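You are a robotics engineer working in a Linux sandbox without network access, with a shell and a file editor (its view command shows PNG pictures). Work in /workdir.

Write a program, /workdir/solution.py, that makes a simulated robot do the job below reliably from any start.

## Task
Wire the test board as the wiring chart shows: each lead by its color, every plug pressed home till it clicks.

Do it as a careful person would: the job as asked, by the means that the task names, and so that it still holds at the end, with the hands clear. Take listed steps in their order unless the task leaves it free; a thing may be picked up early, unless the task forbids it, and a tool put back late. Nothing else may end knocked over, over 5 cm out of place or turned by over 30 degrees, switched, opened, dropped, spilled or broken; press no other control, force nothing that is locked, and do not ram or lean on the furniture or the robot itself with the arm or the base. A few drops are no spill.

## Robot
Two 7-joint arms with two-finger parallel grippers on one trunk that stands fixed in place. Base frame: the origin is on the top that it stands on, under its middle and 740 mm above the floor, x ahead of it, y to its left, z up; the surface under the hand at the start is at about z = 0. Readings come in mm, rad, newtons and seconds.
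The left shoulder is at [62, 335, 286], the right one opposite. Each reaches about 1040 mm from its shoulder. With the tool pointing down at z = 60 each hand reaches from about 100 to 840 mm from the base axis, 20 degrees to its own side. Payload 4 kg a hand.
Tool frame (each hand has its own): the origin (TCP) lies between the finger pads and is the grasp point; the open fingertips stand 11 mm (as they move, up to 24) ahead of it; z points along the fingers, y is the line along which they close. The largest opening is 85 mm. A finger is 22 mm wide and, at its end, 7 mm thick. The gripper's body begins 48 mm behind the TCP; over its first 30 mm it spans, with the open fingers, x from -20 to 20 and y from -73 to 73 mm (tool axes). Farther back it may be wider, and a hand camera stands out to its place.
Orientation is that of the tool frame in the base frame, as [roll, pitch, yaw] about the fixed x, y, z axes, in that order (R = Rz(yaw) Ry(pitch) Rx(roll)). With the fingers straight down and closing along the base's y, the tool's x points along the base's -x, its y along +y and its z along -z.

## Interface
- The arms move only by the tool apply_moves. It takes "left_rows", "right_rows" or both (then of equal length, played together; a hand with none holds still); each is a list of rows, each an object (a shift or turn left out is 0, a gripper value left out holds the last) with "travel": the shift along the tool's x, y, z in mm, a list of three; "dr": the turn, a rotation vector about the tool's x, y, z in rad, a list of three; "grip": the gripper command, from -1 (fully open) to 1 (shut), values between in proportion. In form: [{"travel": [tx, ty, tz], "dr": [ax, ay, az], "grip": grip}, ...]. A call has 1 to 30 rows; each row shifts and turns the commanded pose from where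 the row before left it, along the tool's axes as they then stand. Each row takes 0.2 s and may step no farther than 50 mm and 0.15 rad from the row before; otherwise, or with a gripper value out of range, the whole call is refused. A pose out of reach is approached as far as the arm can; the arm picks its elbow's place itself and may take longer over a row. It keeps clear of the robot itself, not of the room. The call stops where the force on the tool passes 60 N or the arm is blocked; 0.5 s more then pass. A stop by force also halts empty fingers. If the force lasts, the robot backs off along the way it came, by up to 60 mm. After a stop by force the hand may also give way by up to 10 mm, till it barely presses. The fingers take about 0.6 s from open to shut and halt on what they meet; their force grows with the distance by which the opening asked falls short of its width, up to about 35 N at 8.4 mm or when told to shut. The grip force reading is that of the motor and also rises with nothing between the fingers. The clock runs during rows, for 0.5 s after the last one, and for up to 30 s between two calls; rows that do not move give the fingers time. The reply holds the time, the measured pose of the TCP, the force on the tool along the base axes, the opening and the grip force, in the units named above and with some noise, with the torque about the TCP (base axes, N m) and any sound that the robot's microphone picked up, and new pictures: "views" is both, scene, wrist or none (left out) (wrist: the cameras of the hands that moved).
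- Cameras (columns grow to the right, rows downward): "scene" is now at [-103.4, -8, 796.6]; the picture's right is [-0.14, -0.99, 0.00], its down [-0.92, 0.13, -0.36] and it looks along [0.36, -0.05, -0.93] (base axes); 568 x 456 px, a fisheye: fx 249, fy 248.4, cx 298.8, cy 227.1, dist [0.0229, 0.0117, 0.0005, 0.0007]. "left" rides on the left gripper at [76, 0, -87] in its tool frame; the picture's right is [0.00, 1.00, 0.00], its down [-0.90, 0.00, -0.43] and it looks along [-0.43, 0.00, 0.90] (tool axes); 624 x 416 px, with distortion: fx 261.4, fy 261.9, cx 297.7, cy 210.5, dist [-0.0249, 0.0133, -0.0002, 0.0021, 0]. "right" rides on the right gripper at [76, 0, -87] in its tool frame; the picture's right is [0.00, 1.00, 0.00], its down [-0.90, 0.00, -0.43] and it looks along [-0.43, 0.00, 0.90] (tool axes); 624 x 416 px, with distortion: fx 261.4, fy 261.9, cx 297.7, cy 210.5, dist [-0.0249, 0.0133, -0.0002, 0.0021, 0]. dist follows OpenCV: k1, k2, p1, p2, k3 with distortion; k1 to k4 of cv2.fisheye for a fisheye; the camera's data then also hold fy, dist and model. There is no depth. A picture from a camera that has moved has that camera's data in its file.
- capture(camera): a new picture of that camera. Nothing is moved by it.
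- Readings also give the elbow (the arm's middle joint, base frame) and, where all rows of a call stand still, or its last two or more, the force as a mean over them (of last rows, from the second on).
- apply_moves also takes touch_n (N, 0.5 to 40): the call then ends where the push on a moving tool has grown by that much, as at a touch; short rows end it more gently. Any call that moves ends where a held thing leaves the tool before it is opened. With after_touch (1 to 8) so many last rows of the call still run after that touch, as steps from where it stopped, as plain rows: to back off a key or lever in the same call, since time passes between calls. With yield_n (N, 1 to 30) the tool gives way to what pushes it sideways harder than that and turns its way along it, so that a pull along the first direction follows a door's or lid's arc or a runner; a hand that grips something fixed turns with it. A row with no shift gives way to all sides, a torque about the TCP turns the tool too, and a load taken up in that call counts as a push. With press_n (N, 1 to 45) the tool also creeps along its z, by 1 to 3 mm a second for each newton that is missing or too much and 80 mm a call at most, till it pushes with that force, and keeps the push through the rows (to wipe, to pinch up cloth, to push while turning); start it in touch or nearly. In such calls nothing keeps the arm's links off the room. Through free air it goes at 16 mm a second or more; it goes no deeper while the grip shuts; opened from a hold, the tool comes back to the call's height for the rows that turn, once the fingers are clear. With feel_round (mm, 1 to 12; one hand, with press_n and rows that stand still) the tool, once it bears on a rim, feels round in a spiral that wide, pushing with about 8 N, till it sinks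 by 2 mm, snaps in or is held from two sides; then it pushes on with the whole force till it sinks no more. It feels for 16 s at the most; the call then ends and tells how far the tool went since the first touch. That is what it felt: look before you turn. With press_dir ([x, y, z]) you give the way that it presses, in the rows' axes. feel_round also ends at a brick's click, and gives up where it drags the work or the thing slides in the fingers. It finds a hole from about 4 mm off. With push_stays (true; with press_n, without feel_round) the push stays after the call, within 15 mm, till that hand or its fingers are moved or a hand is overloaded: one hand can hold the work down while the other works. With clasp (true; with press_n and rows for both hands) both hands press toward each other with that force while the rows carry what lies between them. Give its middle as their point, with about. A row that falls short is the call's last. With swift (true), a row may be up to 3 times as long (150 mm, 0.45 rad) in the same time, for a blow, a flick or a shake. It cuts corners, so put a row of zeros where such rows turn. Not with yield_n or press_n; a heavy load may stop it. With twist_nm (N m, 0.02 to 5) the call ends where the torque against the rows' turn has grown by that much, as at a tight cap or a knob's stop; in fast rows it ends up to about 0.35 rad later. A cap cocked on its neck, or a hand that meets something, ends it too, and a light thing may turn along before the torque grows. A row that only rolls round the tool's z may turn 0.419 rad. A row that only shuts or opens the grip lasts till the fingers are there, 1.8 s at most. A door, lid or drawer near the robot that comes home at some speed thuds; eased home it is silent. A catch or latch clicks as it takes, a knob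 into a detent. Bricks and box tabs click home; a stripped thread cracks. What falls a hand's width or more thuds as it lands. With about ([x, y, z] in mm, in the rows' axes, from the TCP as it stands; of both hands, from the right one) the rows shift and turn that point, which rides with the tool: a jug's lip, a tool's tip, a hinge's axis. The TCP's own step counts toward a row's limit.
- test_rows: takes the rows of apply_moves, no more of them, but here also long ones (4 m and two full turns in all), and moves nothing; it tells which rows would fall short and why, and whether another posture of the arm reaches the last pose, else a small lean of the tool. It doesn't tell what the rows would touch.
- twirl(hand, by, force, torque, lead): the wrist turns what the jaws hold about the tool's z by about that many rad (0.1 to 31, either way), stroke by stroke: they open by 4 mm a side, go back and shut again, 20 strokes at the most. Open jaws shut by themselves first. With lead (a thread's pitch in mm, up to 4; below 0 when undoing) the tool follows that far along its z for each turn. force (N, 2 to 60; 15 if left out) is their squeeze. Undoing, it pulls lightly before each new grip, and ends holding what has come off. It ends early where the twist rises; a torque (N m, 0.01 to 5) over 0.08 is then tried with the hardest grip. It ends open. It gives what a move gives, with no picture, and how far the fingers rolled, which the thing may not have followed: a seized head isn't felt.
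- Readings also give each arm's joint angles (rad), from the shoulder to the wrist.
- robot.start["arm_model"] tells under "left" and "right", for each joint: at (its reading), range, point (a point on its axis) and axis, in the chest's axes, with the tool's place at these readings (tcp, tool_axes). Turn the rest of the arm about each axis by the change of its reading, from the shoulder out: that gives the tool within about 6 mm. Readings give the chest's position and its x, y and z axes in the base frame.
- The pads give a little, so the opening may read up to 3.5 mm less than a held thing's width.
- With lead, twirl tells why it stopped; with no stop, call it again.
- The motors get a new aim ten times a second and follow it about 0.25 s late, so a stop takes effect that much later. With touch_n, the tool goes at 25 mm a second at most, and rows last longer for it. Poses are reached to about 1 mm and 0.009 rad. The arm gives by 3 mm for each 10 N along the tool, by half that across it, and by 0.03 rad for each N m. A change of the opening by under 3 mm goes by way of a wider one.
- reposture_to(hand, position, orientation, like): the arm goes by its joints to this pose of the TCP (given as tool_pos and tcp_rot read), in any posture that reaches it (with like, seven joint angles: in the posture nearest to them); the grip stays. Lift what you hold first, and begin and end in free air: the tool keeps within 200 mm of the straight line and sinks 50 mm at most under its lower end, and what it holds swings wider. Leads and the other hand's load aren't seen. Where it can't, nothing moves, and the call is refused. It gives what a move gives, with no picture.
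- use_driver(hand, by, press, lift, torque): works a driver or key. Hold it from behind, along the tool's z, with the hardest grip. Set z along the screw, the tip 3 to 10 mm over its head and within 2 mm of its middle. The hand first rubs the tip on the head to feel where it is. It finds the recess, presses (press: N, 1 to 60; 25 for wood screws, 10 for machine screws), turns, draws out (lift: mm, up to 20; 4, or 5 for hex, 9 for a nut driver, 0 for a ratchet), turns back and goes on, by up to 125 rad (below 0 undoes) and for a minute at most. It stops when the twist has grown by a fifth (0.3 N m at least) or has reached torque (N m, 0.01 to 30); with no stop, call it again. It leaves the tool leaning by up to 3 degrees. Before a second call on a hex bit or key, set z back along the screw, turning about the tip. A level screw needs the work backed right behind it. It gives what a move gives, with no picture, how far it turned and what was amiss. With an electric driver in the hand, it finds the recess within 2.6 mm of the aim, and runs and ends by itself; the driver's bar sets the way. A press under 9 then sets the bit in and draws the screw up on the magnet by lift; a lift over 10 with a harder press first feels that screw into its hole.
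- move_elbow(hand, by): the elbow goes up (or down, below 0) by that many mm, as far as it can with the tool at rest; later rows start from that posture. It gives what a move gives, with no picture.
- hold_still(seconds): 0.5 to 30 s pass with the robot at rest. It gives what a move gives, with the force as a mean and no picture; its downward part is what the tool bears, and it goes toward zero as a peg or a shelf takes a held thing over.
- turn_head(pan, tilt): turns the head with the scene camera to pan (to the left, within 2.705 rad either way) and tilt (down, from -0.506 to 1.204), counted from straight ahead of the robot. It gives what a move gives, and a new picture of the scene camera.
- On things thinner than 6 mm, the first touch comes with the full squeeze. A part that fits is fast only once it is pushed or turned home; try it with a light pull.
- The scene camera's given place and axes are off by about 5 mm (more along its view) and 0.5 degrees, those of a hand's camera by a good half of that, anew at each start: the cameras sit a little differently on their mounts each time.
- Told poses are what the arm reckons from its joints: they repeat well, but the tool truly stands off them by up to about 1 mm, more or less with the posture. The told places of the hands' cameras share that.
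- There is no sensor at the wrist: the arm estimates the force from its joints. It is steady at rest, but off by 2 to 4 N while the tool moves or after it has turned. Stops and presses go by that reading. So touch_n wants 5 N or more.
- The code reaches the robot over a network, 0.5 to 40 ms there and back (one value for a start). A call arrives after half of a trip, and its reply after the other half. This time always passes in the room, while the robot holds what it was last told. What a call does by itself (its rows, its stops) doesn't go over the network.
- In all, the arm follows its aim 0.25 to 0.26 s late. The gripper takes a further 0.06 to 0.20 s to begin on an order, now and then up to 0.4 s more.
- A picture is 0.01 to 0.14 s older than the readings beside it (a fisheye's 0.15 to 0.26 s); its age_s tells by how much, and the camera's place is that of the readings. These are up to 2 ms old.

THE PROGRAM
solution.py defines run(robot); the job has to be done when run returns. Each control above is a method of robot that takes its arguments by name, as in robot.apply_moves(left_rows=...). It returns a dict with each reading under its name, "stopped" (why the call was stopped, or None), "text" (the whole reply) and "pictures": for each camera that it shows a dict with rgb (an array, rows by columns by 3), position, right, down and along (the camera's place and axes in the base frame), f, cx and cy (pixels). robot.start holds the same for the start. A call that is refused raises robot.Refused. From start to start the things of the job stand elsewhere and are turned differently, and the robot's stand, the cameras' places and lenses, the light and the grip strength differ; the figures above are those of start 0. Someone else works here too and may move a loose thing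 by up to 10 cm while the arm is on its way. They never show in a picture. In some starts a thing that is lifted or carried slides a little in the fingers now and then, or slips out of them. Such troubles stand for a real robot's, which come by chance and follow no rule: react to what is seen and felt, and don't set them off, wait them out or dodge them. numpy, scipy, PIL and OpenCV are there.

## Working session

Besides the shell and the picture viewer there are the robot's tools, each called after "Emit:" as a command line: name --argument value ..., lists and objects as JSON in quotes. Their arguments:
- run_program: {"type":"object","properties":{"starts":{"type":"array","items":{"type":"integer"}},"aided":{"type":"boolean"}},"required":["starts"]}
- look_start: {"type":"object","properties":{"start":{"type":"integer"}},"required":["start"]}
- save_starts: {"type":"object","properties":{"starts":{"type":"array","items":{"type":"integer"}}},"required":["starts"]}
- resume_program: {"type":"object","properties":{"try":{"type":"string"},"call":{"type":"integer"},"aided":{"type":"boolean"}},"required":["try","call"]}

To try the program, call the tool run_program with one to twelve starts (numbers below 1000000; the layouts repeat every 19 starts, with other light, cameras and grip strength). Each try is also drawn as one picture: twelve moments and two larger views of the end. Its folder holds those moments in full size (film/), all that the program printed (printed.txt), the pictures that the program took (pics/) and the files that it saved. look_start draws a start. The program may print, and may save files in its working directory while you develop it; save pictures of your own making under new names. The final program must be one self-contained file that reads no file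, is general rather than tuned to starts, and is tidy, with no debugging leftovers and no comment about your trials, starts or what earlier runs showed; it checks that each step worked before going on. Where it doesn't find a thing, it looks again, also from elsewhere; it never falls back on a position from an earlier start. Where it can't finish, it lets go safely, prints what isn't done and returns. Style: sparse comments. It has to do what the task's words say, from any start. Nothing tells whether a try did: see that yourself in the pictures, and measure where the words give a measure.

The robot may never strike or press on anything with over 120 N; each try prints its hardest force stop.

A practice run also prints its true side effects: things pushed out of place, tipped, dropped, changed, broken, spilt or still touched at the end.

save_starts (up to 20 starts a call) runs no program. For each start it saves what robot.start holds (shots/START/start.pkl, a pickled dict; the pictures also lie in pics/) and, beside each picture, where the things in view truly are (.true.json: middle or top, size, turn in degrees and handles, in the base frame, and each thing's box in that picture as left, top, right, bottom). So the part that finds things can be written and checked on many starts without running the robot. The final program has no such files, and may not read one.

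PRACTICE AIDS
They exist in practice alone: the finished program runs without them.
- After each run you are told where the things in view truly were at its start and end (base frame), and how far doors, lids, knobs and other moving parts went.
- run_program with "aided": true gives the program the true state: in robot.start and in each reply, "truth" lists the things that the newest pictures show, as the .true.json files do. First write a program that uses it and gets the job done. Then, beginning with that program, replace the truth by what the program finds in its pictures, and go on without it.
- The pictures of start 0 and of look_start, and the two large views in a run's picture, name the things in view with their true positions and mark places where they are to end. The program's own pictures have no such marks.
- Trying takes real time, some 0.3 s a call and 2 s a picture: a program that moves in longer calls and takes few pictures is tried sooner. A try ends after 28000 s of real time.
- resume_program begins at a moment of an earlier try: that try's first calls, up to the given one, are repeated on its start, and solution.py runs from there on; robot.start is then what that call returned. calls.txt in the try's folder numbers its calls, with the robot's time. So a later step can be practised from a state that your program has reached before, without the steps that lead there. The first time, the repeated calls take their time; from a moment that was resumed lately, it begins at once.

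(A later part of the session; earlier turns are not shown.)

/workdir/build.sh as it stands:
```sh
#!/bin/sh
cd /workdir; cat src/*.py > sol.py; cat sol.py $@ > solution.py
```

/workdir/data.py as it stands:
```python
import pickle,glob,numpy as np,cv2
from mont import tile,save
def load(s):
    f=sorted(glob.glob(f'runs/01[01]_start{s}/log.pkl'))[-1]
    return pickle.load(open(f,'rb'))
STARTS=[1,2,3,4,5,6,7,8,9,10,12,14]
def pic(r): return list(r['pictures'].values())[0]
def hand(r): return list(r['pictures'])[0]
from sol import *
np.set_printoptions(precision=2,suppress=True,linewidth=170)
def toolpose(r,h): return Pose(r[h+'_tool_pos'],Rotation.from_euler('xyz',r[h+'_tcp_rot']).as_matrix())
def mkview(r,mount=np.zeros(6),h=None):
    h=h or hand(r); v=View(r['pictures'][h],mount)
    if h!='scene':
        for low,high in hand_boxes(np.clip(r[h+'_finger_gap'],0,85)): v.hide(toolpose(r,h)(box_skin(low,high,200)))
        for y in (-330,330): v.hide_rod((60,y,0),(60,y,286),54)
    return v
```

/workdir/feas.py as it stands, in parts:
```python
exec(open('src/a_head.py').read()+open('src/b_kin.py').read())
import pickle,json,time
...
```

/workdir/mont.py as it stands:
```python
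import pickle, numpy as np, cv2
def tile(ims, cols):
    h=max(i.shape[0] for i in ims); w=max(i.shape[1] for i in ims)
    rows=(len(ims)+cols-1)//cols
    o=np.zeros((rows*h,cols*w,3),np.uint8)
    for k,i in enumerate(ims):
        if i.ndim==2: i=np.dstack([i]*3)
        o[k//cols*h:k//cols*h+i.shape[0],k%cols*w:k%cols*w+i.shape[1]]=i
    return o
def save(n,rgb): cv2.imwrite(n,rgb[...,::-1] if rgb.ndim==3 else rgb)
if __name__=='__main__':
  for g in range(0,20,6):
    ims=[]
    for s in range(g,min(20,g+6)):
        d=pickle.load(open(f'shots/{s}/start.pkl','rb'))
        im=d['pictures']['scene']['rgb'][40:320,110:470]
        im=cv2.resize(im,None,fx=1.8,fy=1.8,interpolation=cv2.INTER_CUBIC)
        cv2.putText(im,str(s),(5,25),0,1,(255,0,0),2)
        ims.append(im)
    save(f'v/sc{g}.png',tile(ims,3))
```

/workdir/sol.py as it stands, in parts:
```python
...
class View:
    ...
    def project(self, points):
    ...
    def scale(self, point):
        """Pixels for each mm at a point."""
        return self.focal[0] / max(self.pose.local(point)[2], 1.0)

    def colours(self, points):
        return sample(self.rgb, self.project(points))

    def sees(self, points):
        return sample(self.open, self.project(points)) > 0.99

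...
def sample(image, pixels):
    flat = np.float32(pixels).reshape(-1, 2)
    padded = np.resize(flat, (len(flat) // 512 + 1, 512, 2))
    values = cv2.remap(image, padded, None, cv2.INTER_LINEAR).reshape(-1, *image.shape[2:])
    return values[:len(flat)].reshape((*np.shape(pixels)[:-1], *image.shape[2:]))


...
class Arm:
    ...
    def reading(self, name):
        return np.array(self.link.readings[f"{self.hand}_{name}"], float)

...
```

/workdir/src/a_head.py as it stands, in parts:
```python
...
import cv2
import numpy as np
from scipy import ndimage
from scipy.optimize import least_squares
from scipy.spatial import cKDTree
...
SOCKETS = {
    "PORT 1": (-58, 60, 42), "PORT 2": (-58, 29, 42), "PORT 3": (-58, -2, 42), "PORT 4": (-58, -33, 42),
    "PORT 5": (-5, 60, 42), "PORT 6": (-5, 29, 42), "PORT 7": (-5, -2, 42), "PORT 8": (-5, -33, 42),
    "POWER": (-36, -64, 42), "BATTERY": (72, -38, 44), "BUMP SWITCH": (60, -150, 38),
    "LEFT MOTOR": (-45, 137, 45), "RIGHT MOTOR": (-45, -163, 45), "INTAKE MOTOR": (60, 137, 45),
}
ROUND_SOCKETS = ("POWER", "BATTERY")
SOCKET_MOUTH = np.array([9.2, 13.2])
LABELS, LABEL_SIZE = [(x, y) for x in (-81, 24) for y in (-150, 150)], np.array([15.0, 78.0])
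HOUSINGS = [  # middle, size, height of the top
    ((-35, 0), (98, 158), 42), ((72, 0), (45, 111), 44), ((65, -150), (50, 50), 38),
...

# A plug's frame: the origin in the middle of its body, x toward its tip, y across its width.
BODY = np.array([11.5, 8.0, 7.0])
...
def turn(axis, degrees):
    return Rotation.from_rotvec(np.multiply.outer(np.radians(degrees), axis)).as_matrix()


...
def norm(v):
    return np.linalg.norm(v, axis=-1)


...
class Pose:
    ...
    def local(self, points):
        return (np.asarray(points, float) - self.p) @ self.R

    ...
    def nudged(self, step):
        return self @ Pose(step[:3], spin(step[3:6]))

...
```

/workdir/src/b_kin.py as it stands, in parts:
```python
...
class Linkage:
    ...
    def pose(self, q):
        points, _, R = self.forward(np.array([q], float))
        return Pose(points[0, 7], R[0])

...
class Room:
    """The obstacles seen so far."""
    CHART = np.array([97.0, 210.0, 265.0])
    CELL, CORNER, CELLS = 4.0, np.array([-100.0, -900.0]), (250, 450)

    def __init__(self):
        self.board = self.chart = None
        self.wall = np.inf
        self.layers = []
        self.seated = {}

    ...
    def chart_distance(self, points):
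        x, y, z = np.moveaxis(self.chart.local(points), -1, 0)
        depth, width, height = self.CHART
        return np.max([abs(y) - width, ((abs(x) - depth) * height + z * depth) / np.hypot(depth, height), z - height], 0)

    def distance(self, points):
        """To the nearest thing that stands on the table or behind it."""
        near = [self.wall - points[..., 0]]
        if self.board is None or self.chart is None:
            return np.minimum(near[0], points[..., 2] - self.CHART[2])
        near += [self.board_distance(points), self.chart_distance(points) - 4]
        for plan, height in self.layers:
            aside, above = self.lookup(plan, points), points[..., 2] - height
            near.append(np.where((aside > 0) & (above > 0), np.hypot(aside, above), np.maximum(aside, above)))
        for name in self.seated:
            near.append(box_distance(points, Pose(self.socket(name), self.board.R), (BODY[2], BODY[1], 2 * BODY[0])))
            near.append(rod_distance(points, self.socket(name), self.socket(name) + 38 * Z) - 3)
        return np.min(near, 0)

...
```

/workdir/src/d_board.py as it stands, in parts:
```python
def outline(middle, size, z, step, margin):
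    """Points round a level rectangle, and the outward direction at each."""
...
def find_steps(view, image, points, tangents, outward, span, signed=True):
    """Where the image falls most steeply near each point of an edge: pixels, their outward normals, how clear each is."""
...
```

View /workdir/v/a.png

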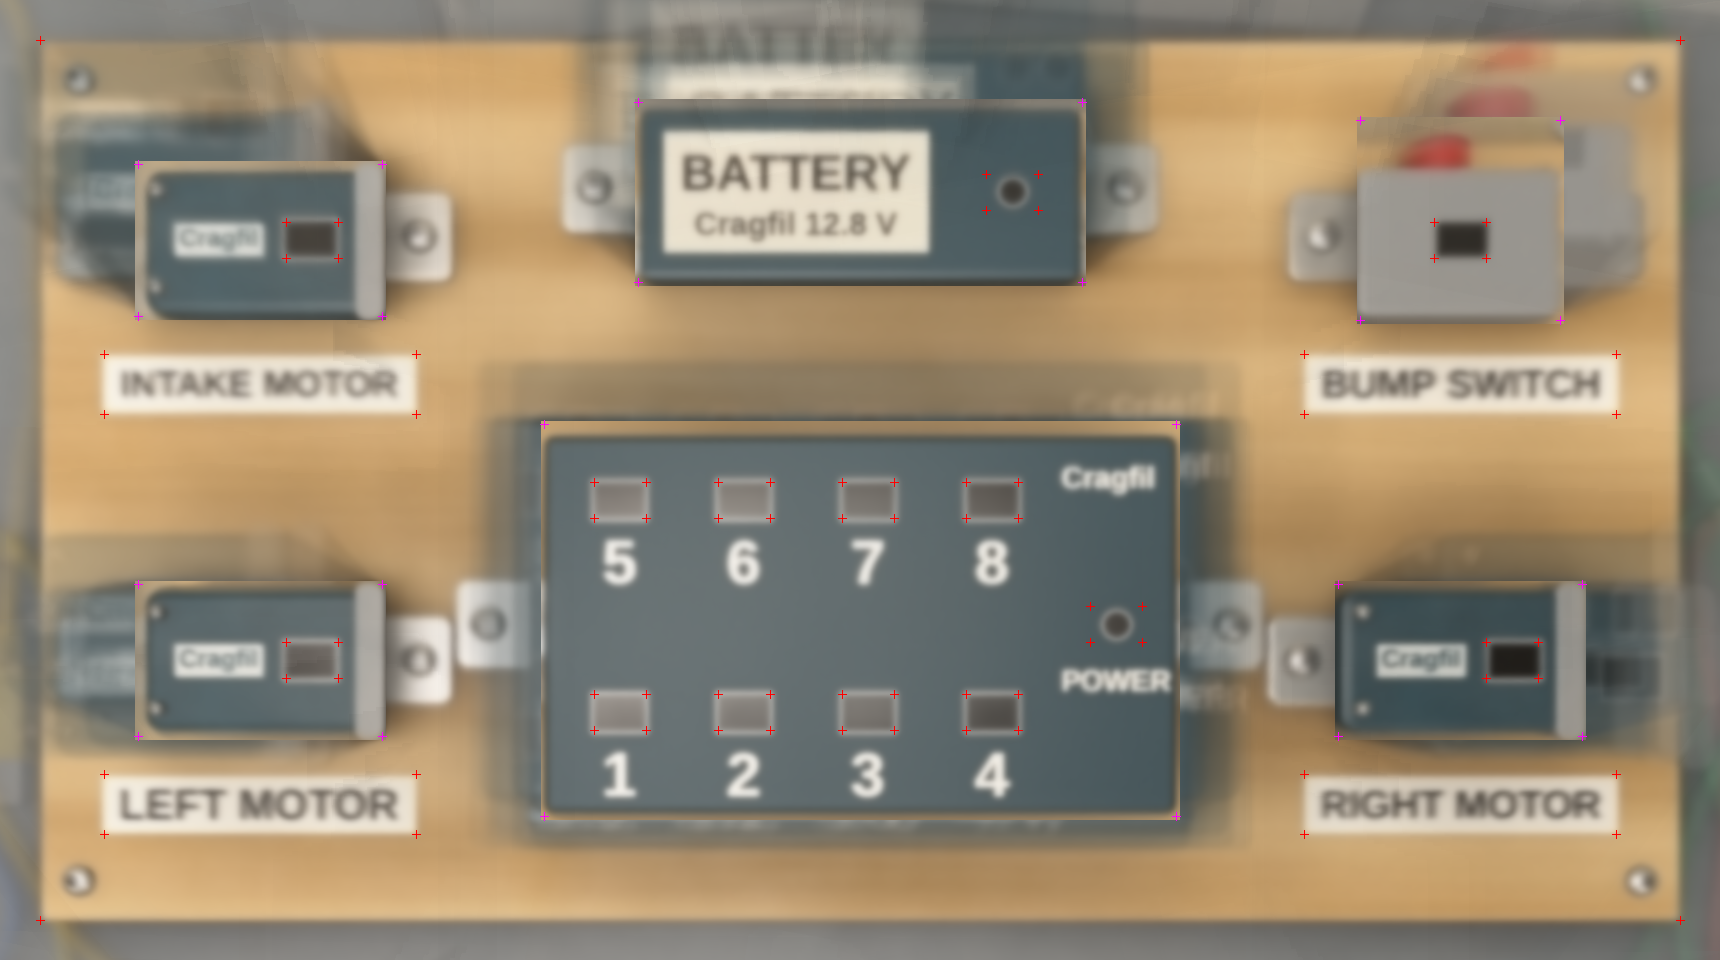

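```bash
cd /workdir && python - <<'E'
s=open('src/a_head.py').read()
a=s.index('HOUSINGS = ['); b=s.index("# A plug's frame")
s=s[:a]+'''HOUSINGS = [  # middle, size, height of the top; the last one is the bump switch with its button
    ((-36, 0), (94, 158), 42), ((72, 0), (44, 110), 44), ((-45, 149), (36, 60), 45),
    ((-45, -151), (36, 60), 45), ((60, 149), (36, 60), 45), ((66, -150), (48, 50), 38),
]

'''+s[b:]
open('src/a_head.py','w').write(s)
E
./build.sh; cat > t_ch.py <<'E'
from data import *
cal=pickle.load(open('cal.pkl','rb'))
ims=[]
for s in [1,2,3,6,9,14]:
    st,log=load(s)
    t=[t for t in st['truth'] if t['name']=='wiring chart'][0]
    C=Pose(t['centre'][:2]+[0],turn(Z,t['yaw']+90))
    F=C@Pose((-96.5,0,0),turn(Y,20))
    i,j=np.mgrid[0:320,0:460]
    P=F(np.stack([0*i,230-j,300-i],-1))
    for v in (mkview(log[0]),[mkview(r,cal[s,'left'][2]) for r in log if r['tag']=='chart'][0]):
        ims.append(np.uint8(v.colours(P)))
        for a in ((20,20),(440,20),(20,300),(440,300)): cv2.drawMarker(ims[-1],a,(255,0,0),cv2.MARKER_CROSS,7)
save('v/a.png',tile(ims,4))
E
python t_ch.py; python -c "
from PIL import ImageFont,features; import PIL; print(PIL.__version__,features.check('freetype2')); f=ImageFont.load_default(20); print(f.getname())
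import cv2; print(cv2.__version__, hasattr(cv2,'FontFace'))"
```

```text
12.3.0 True
('Aileron', 'Regular')
4.12.0 False
```

View /workdir/v/a.png

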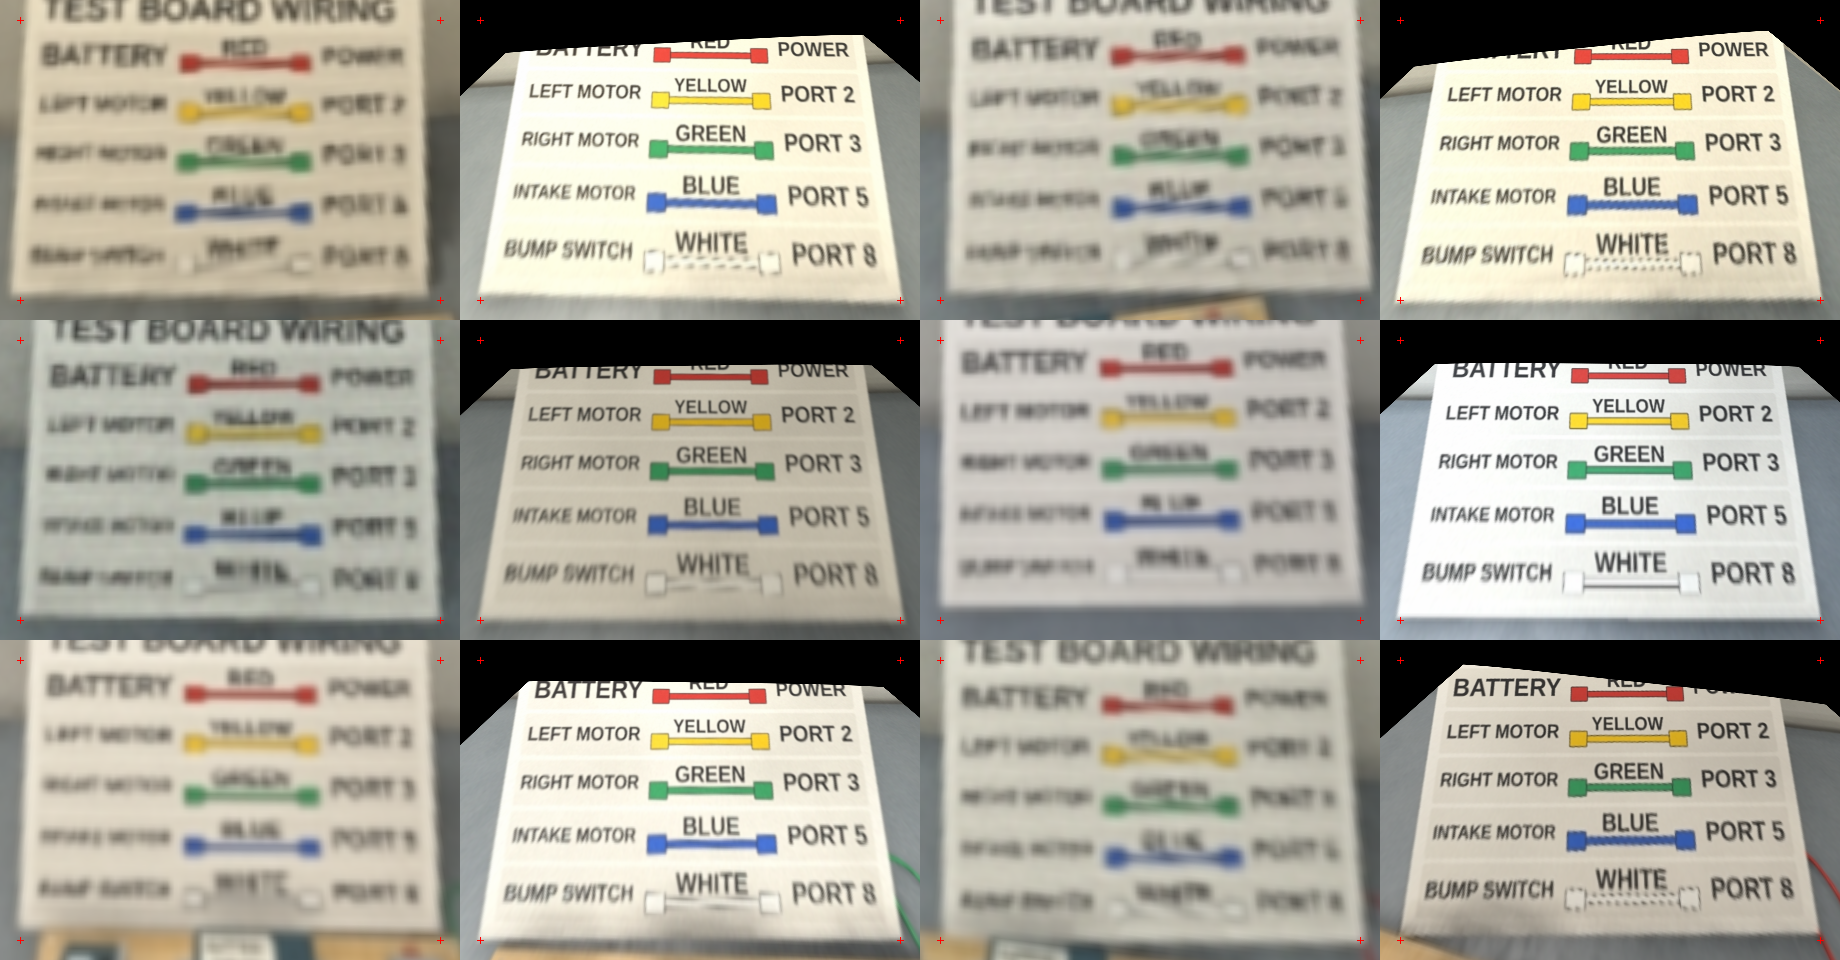

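```bash
cd /workdir && cat > t_ch.py <<'E'
from data import *
cal=pickle.load(open('cal.pkl','rb'))
ims=[]
for s in [6]:
  st,log=load(s)
  for lean in (30,35):
    t=[t for t in st['truth'] if t['name']=='wiring chart'][0]
    C=Pose(t['centre'][:2]+[0],turn(Z,t['yaw']+90))
    F=C@Pose((-96.5,0,0),turn(Y,lean))
    i,j=np.mgrid[0:370,0:460]
    P=F(np.stack([0*i,230-j,350-i],-1))
    for v in (mkview(log[0]),[mkview(r,cal[s,'left'][2]) for r in log if r['tag']=='chart'][0]):
        ims.append(np.uint8(v.colours(P)))
        for a in ((20,50),(440,50),(20,350),(440,350)): cv2.drawMarker(ims[-1],a,(255,0,0),cv2.MARKER_CROSS,7)
for s,h in ((6,'left'),(2,'left'),(8,'right'),(10,'right')):
    st,log=load(s)
    t=[t for t in st['truth'] if t['name']=='wiring chart'][0]
    C=Pose(t['centre'][:2]+[0],turn(Z,t['yaw']+90))
    v=[mkview(r,cal[s,h][2]) for r in log if r['tag']=='side' and hand(r)==h][1]
    im=np.uint8(v.rgb).copy()
    for y in (-210,210):
        cv2.polylines(im,[np.int32(v.project(C([(-96.5,y,0),(55,y,262),(96.5,y,0)])))],True,(255,0,0))
    ims.append(im[46:,:460] if h=='left' else im[46:,-460:])
save('v/a.png',tile(ims,4))
E
python t_ch.py
```

```text
(no output)
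```

View /workdir/v/a.png

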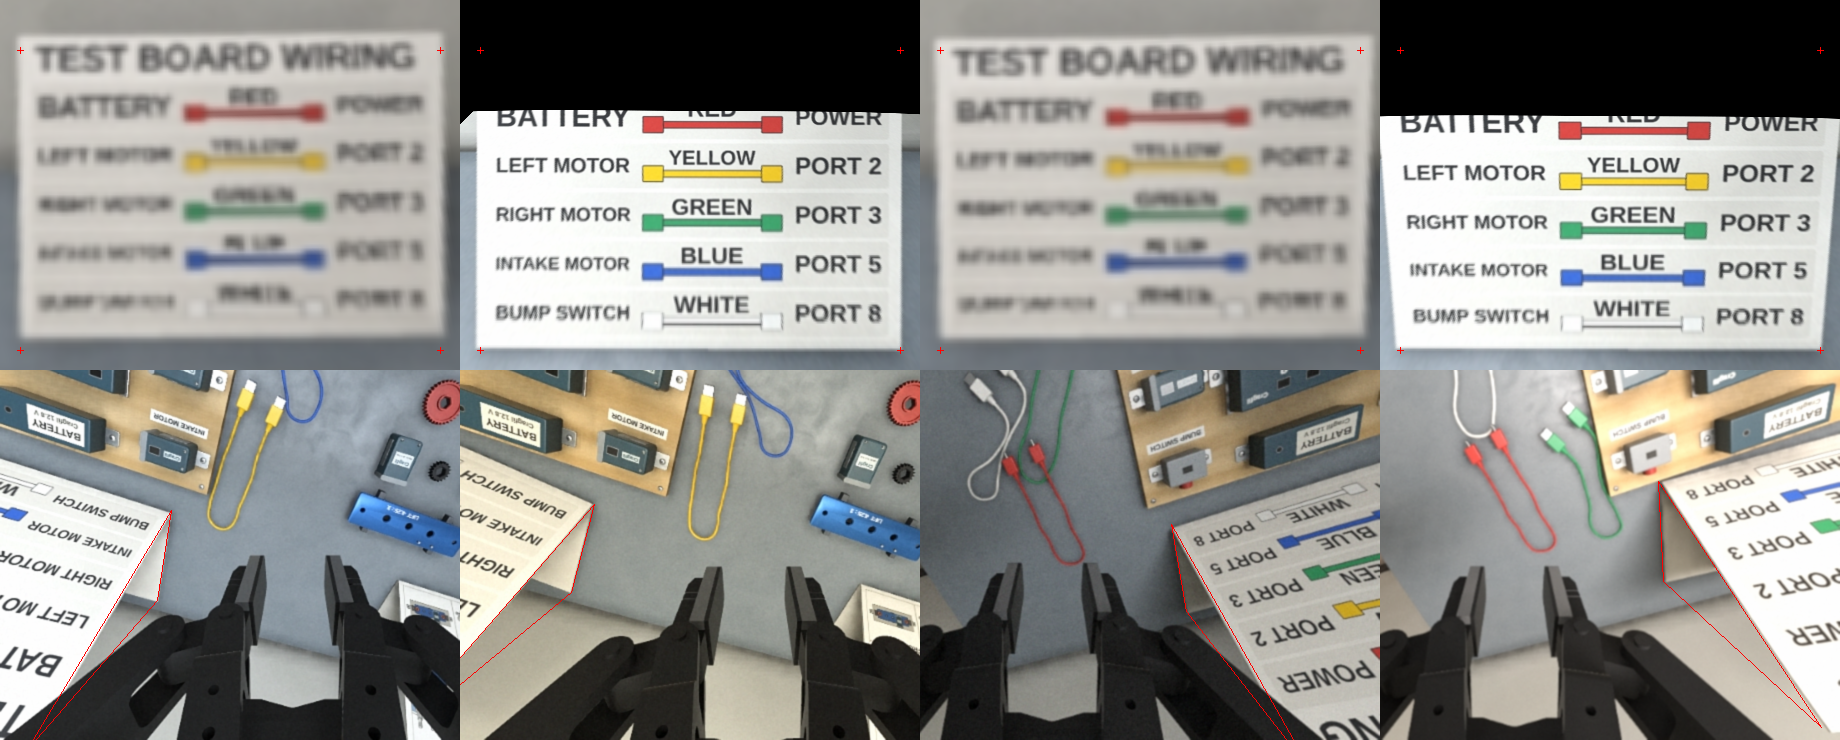

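```bash
cd /workdir && python - <<'E'
s=open('src/a_head.py').read()
s=s.replace('''import numpy as np
''','''import numpy as np
from PIL import Image, ImageDraw, ImageFont
''').replace('import least_squares','import least_squares, linear_sum_assignment')
s=s.replace('''# A plug's frame''','''# The chart, from the middle of its lower edge: y to the left, z up its face.
CHART_SIZE, CHART_LEAN, CHART_FOOT = np.array([420.0, 300.0]), 30, 195
CHART_ROWS = 226.0 - 49 * np.arange(5)
CHART_ICON = (38, -80)
COLOURS = ("red", "yellow", "green", "blue", "white")

# A plug's frame''')
open('src/a_head.py','w').write(s)
s=open('src/b_kin.py').read()
a=s.index('        x, y, z = np.moveaxis(self.chart.local'); b=s.index('    def distance(self')
s=s[:a]+'''        local = self.chart.local(points)
        x, y, z = np.moveaxis(local, -1, 0)
        return np.max([abs(y) - CHART_SIZE[0] / 2, -local @ turn(Y, CHART_LEAN)[:, 0], z - self.TALL, x - CHART_FOOT], 0)

'''+s[b:]
s=s.replace('CHART = np.array([97.0, 210.0, 265.0])','TALL = 265.0').replace('self.CHART[2]','self.TALL')
open('src/b_kin.py','w').write(s)
E
cat > src/d_chart.py <<'E'


# ---------------------------------------------------------------- the chart

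def chart_face(chart):
    return chart @ Pose((0, 0, 0), turn(Y, CHART_LEAN))


def chart_border(step):
    points, outward = outline((CHART_SIZE[1] / 2, 0), CHART_SIZE[::-1], 0, step, 15)
    return points[:, ::-1], outward[:, ::-1]


def find_chart(view, board):
    """The chart's pose behind the board: a bright sheet with coloured bars down its middle."""
    border, outward = chart_border(70)
    bars = np.array([(0, y, z) for y in np.linspace(*CHART_ICON, 3) for z in CHART_ROWS])
    points = np.r_[border - 9 * outward, border + 9 * outward, bars]
    light = np.log(view.rgb[..., 2] + 8)
    vivid = np.ptp(view.rgb, axis=2) / (view.rgb.max(2) + 8)
    places = board(np.stack([*np.mgrid[90:330:6, -320:321:8], np.zeros((40, 81))], -1)).reshape(-1, 3)
    best = (0.0, None)
    for yaw in np.arange(-28, 29, 4):
        R = board.R @ turn(Z, yaw)
        pixels = view.project(places[:, None] + chart_face(Pose((0, 0, 0), R))(points))
        inner, outer, centre = np.split(pixels, [len(border), 2 * len(border)], 1)
        scores = np.clip(sample(light, inner) - sample(light, outer), -0.3, 0.3).mean(1) * sample(vivid, centre).mean(1)
        if scores.max() > best[0]:
            best = scores.max(), Pose(places[scores.argmax()], R)
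    return fit_chart([view], best[1], (4, 2)) if best[0] > 0.04 else None


def fit_chart(views, chart, spans):
    def misses(state):
        face = chart_face(chart.nudged([*state[:2], 0, 0, 0, state[2] / 200]))
        return np.concatenate([((view.project(face(border)) - pixels) * normals).sum(1)[clear > 0.06]
                               for view, (pixels, normals, clear) in zip(views, steps)] + [state / 10])

    border, outward = chart_border(10)
    for span in spans:
        face = chart_face(chart)
        steps = [find_steps(view, np.log(view.rgb[..., 2] + 60), face(border), np.cross(X, outward) @ face.R.T,
                            outward @ face.R.T, span) for view in views]
        state = least_squares(misses, np.zeros(3), loss="soft_l1").x
        chart = chart.nudged([*state[:2], 0, 0, 0, state[2] / 200])
    return chart


def trimmed(ink):
    rows, columns = (np.flatnonzero(ink.max(axis) > 0.45 * ink.max()) for axis in (1, 0))
    return ink[rows[0]:rows[-1] + 1, columns[0]:columns[-1] + 1]


def likeness(ink, text):
    """How well a patch of ink matches a text."""
    page = Image.new("L", (700, 90))
    ImageDraw.Draw(page).text((8, 4), text, 255, ImageFont.load_default(60), stroke_width=2)
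    printed, padded, best = trimmed(np.float32(page)), np.pad(ink, 8), 0.0
    for shrink in (0, 2, 4):
        shape = np.pad(cv2.resize(printed, np.maximum(np.array(ink.shape[::-1]) - shrink, 1), interpolation=cv2.INTER_AREA), 5)
        for blur in (1.0, 2.0, 3.0):
            match = cv2.matchTemplate(padded, cv2.GaussianBlur(shape, (0, 0), blur), cv2.TM_CCOEFF_NORMED)
            best = max(best, match.max())
    return best


def chart_scores(view, chart):
    """For each row in view, how like each colour, each device and each port it looks."""
    def patch(left, right, top, bottom):
        z, y = np.mgrid[top:bottom:-0.4, left:right:-0.4]
        points = chart_face(chart)(np.stack([0 * y, y, z], -1))
        return view.colours(points) if view.sees(points).all() else None

    def ink(rgb):
        grey = rgb.mean(2)
        return trimmed(np.maximum(0.95 - grey / cv2.dilate(cv2.blur(grey, (5, 5)), np.ones((61, 61))), 1e-3))

    colours, devices, ports = (np.zeros((len(CHART_ROWS), len(names))) for names in (COLOURS, DEVICES, PORTS))
    for k, z in enumerate(CHART_ROWS):
        icon = patch(CHART_ICON[1] + 22, CHART_ICON[1] - 22, z + 14, z - 22)
        device, port = patch(202, 55, z + 24, z - 10), patch(-97, -202, z + 24, z - 10)
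        if icon is not None:
            paper = np.percentile(icon, 75, axis=(0, 1))
            tint = np.median(icon[25:45, 45:65], axis=(0, 1)) * 200 / paper
            colours[k] = [hue_match(tint, colour) if colour != "white" else 1 - np.ptp(tint) / 80 for colour in COLOURS]
        if device is not None:
            devices[k] = [likeness(ink(device), name) for name in DEVICES]
        if port is not None:
            word = ink(port)
            last = trimmed(word[:, -int(0.9 * len(word)):])
            numbered = max(likeness(word, name) for name in ("PORT 1", "PORT 8"))
            ports[k] = [likeness(last, name[-1]) + (likeness(word, name) if name == "POWER" else numbered) for name in PORTS]
    return colours, devices, ports


def read_chart(scores):
    """The two sockets of each colour, and by how much the least sure word beats its next best reading."""
    words, margins = [], []
    for table, names in zip(zip(*scores), (COLOURS, DEVICES, PORTS)):
        table = np.sum(table, 0)
        rows, picks = linear_sum_assignment(-table)
        words.append([names[k] for k in picks])
        margins += [table[row, k] - np.delete(table[row], k).max() for row, k in zip(rows, picks)]
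    return {colour: (device, port) for colour, device, port in zip(*words)}, min(margins)
E
python - <<'E'
s=open('/workdir/src/a_head.py').read()
s=s.replace('''ROUND_SOCKETS =''','''PORTS, DEVICES = list(SOCKETS)[:9], list(SOCKETS)[9:]
ROUND_SOCKETS =''')
open('/workdir/src/a_head.py','w').write(s)
E
cat >> data.py <<'E'
cal=pickle.load(open('cal.pkl','rb'))
def truthplugs(st,log):
    P={}
    for r in [st]+log:
        for t in r.get('truth',[]):
            if 'plug' in t['name'] and not any(k[0]==t['name'] and norm(np.array(k[1])-t['centre'])<8 for k in P): P[(t['name'],tuple(t['centre']))]=t
    return [(k[0].split()[0],Pose(t['centre'],turn(Z,t['yaw']-90))) for k,t in P.items()]
def truthchart(st):
    t=[t for t in st['truth'] if t['name']=='wiring chart'][0]
    return Pose(t['centre'][:2]+[0],turn(Z,t['yaw']+90))@Pose((-96.5,0,0))
E
./build.sh; cat > t_col.py <<'E'
from data import *
img=np.full((900,1800,3),255,np.uint8)
D={}
for s in STARTS:
    st,log=load(s); TP=truthplugs(st,log)
    for r in log[1:]:
        p,R,m=cal[s,hand(r)]; B=Pose(p,R); v=mkview(r,m)
        items=[(c,P((0,0,3))) for c,P in TP]+[('wood',B((x,y,12))) for x in (-100,0,100) for y in (-100,100,-193,193)]+[('table',B((-135,y,0))) for y in (-100,0,100,-250,250)]+[('house',B((-36,y,42))) for y in (-30,40)]
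        for c,p in items:
            if v.sees(p[None])[0] and v.scale(p)>.6 and v.pose.local(p)[2]>50: D.setdefault(c,[]).append(v.colours(p[None])[0])
K=dict(red=(255,0,0),yellow=(220,200,0),green=(0,160,0),blue=(0,0,255),white=(255,0,255),wood=(150,90,30),table=(120,120,120),house=(0,150,170))
for c in ['table','wood','house','red','yellow','green','blue','white']:
    a=np.array(D[c]); r,g,b=np.log(a+8).T
    for x,y,l in zip(r-g,g-b,a.mean(1)):
        cv2.circle(img,(int(450+x*300),int(600-y*300)),1,K[c],-1)
    hsv=cv2.cvtColor(np.float32(a[None]),cv2.COLOR_RGB2HSV)[0]
    for h,sa,va in hsv: cv2.circle(img,(int(920+((h+30)%360)*2.8),int(880-sa*850)),1,K[c],-1)
for h in range(-30,290,10): cv2.line(img,(int(920+(h+30)*2.8),880),(int(920+(h+30)*2.8),890 if h%30 else 899),(0,0,0))
for sa in range(10): cv2.line(img,(910,880-85*sa),(920,880-85*sa),(0,0,0))
cv2.line(img,(450,0),(450,900),(0,0,0));cv2.line(img,(0,600),(900,600),(0,0,0))
save('v/a.png',img)
E
python t_col.py
```

```text
(no output)
```

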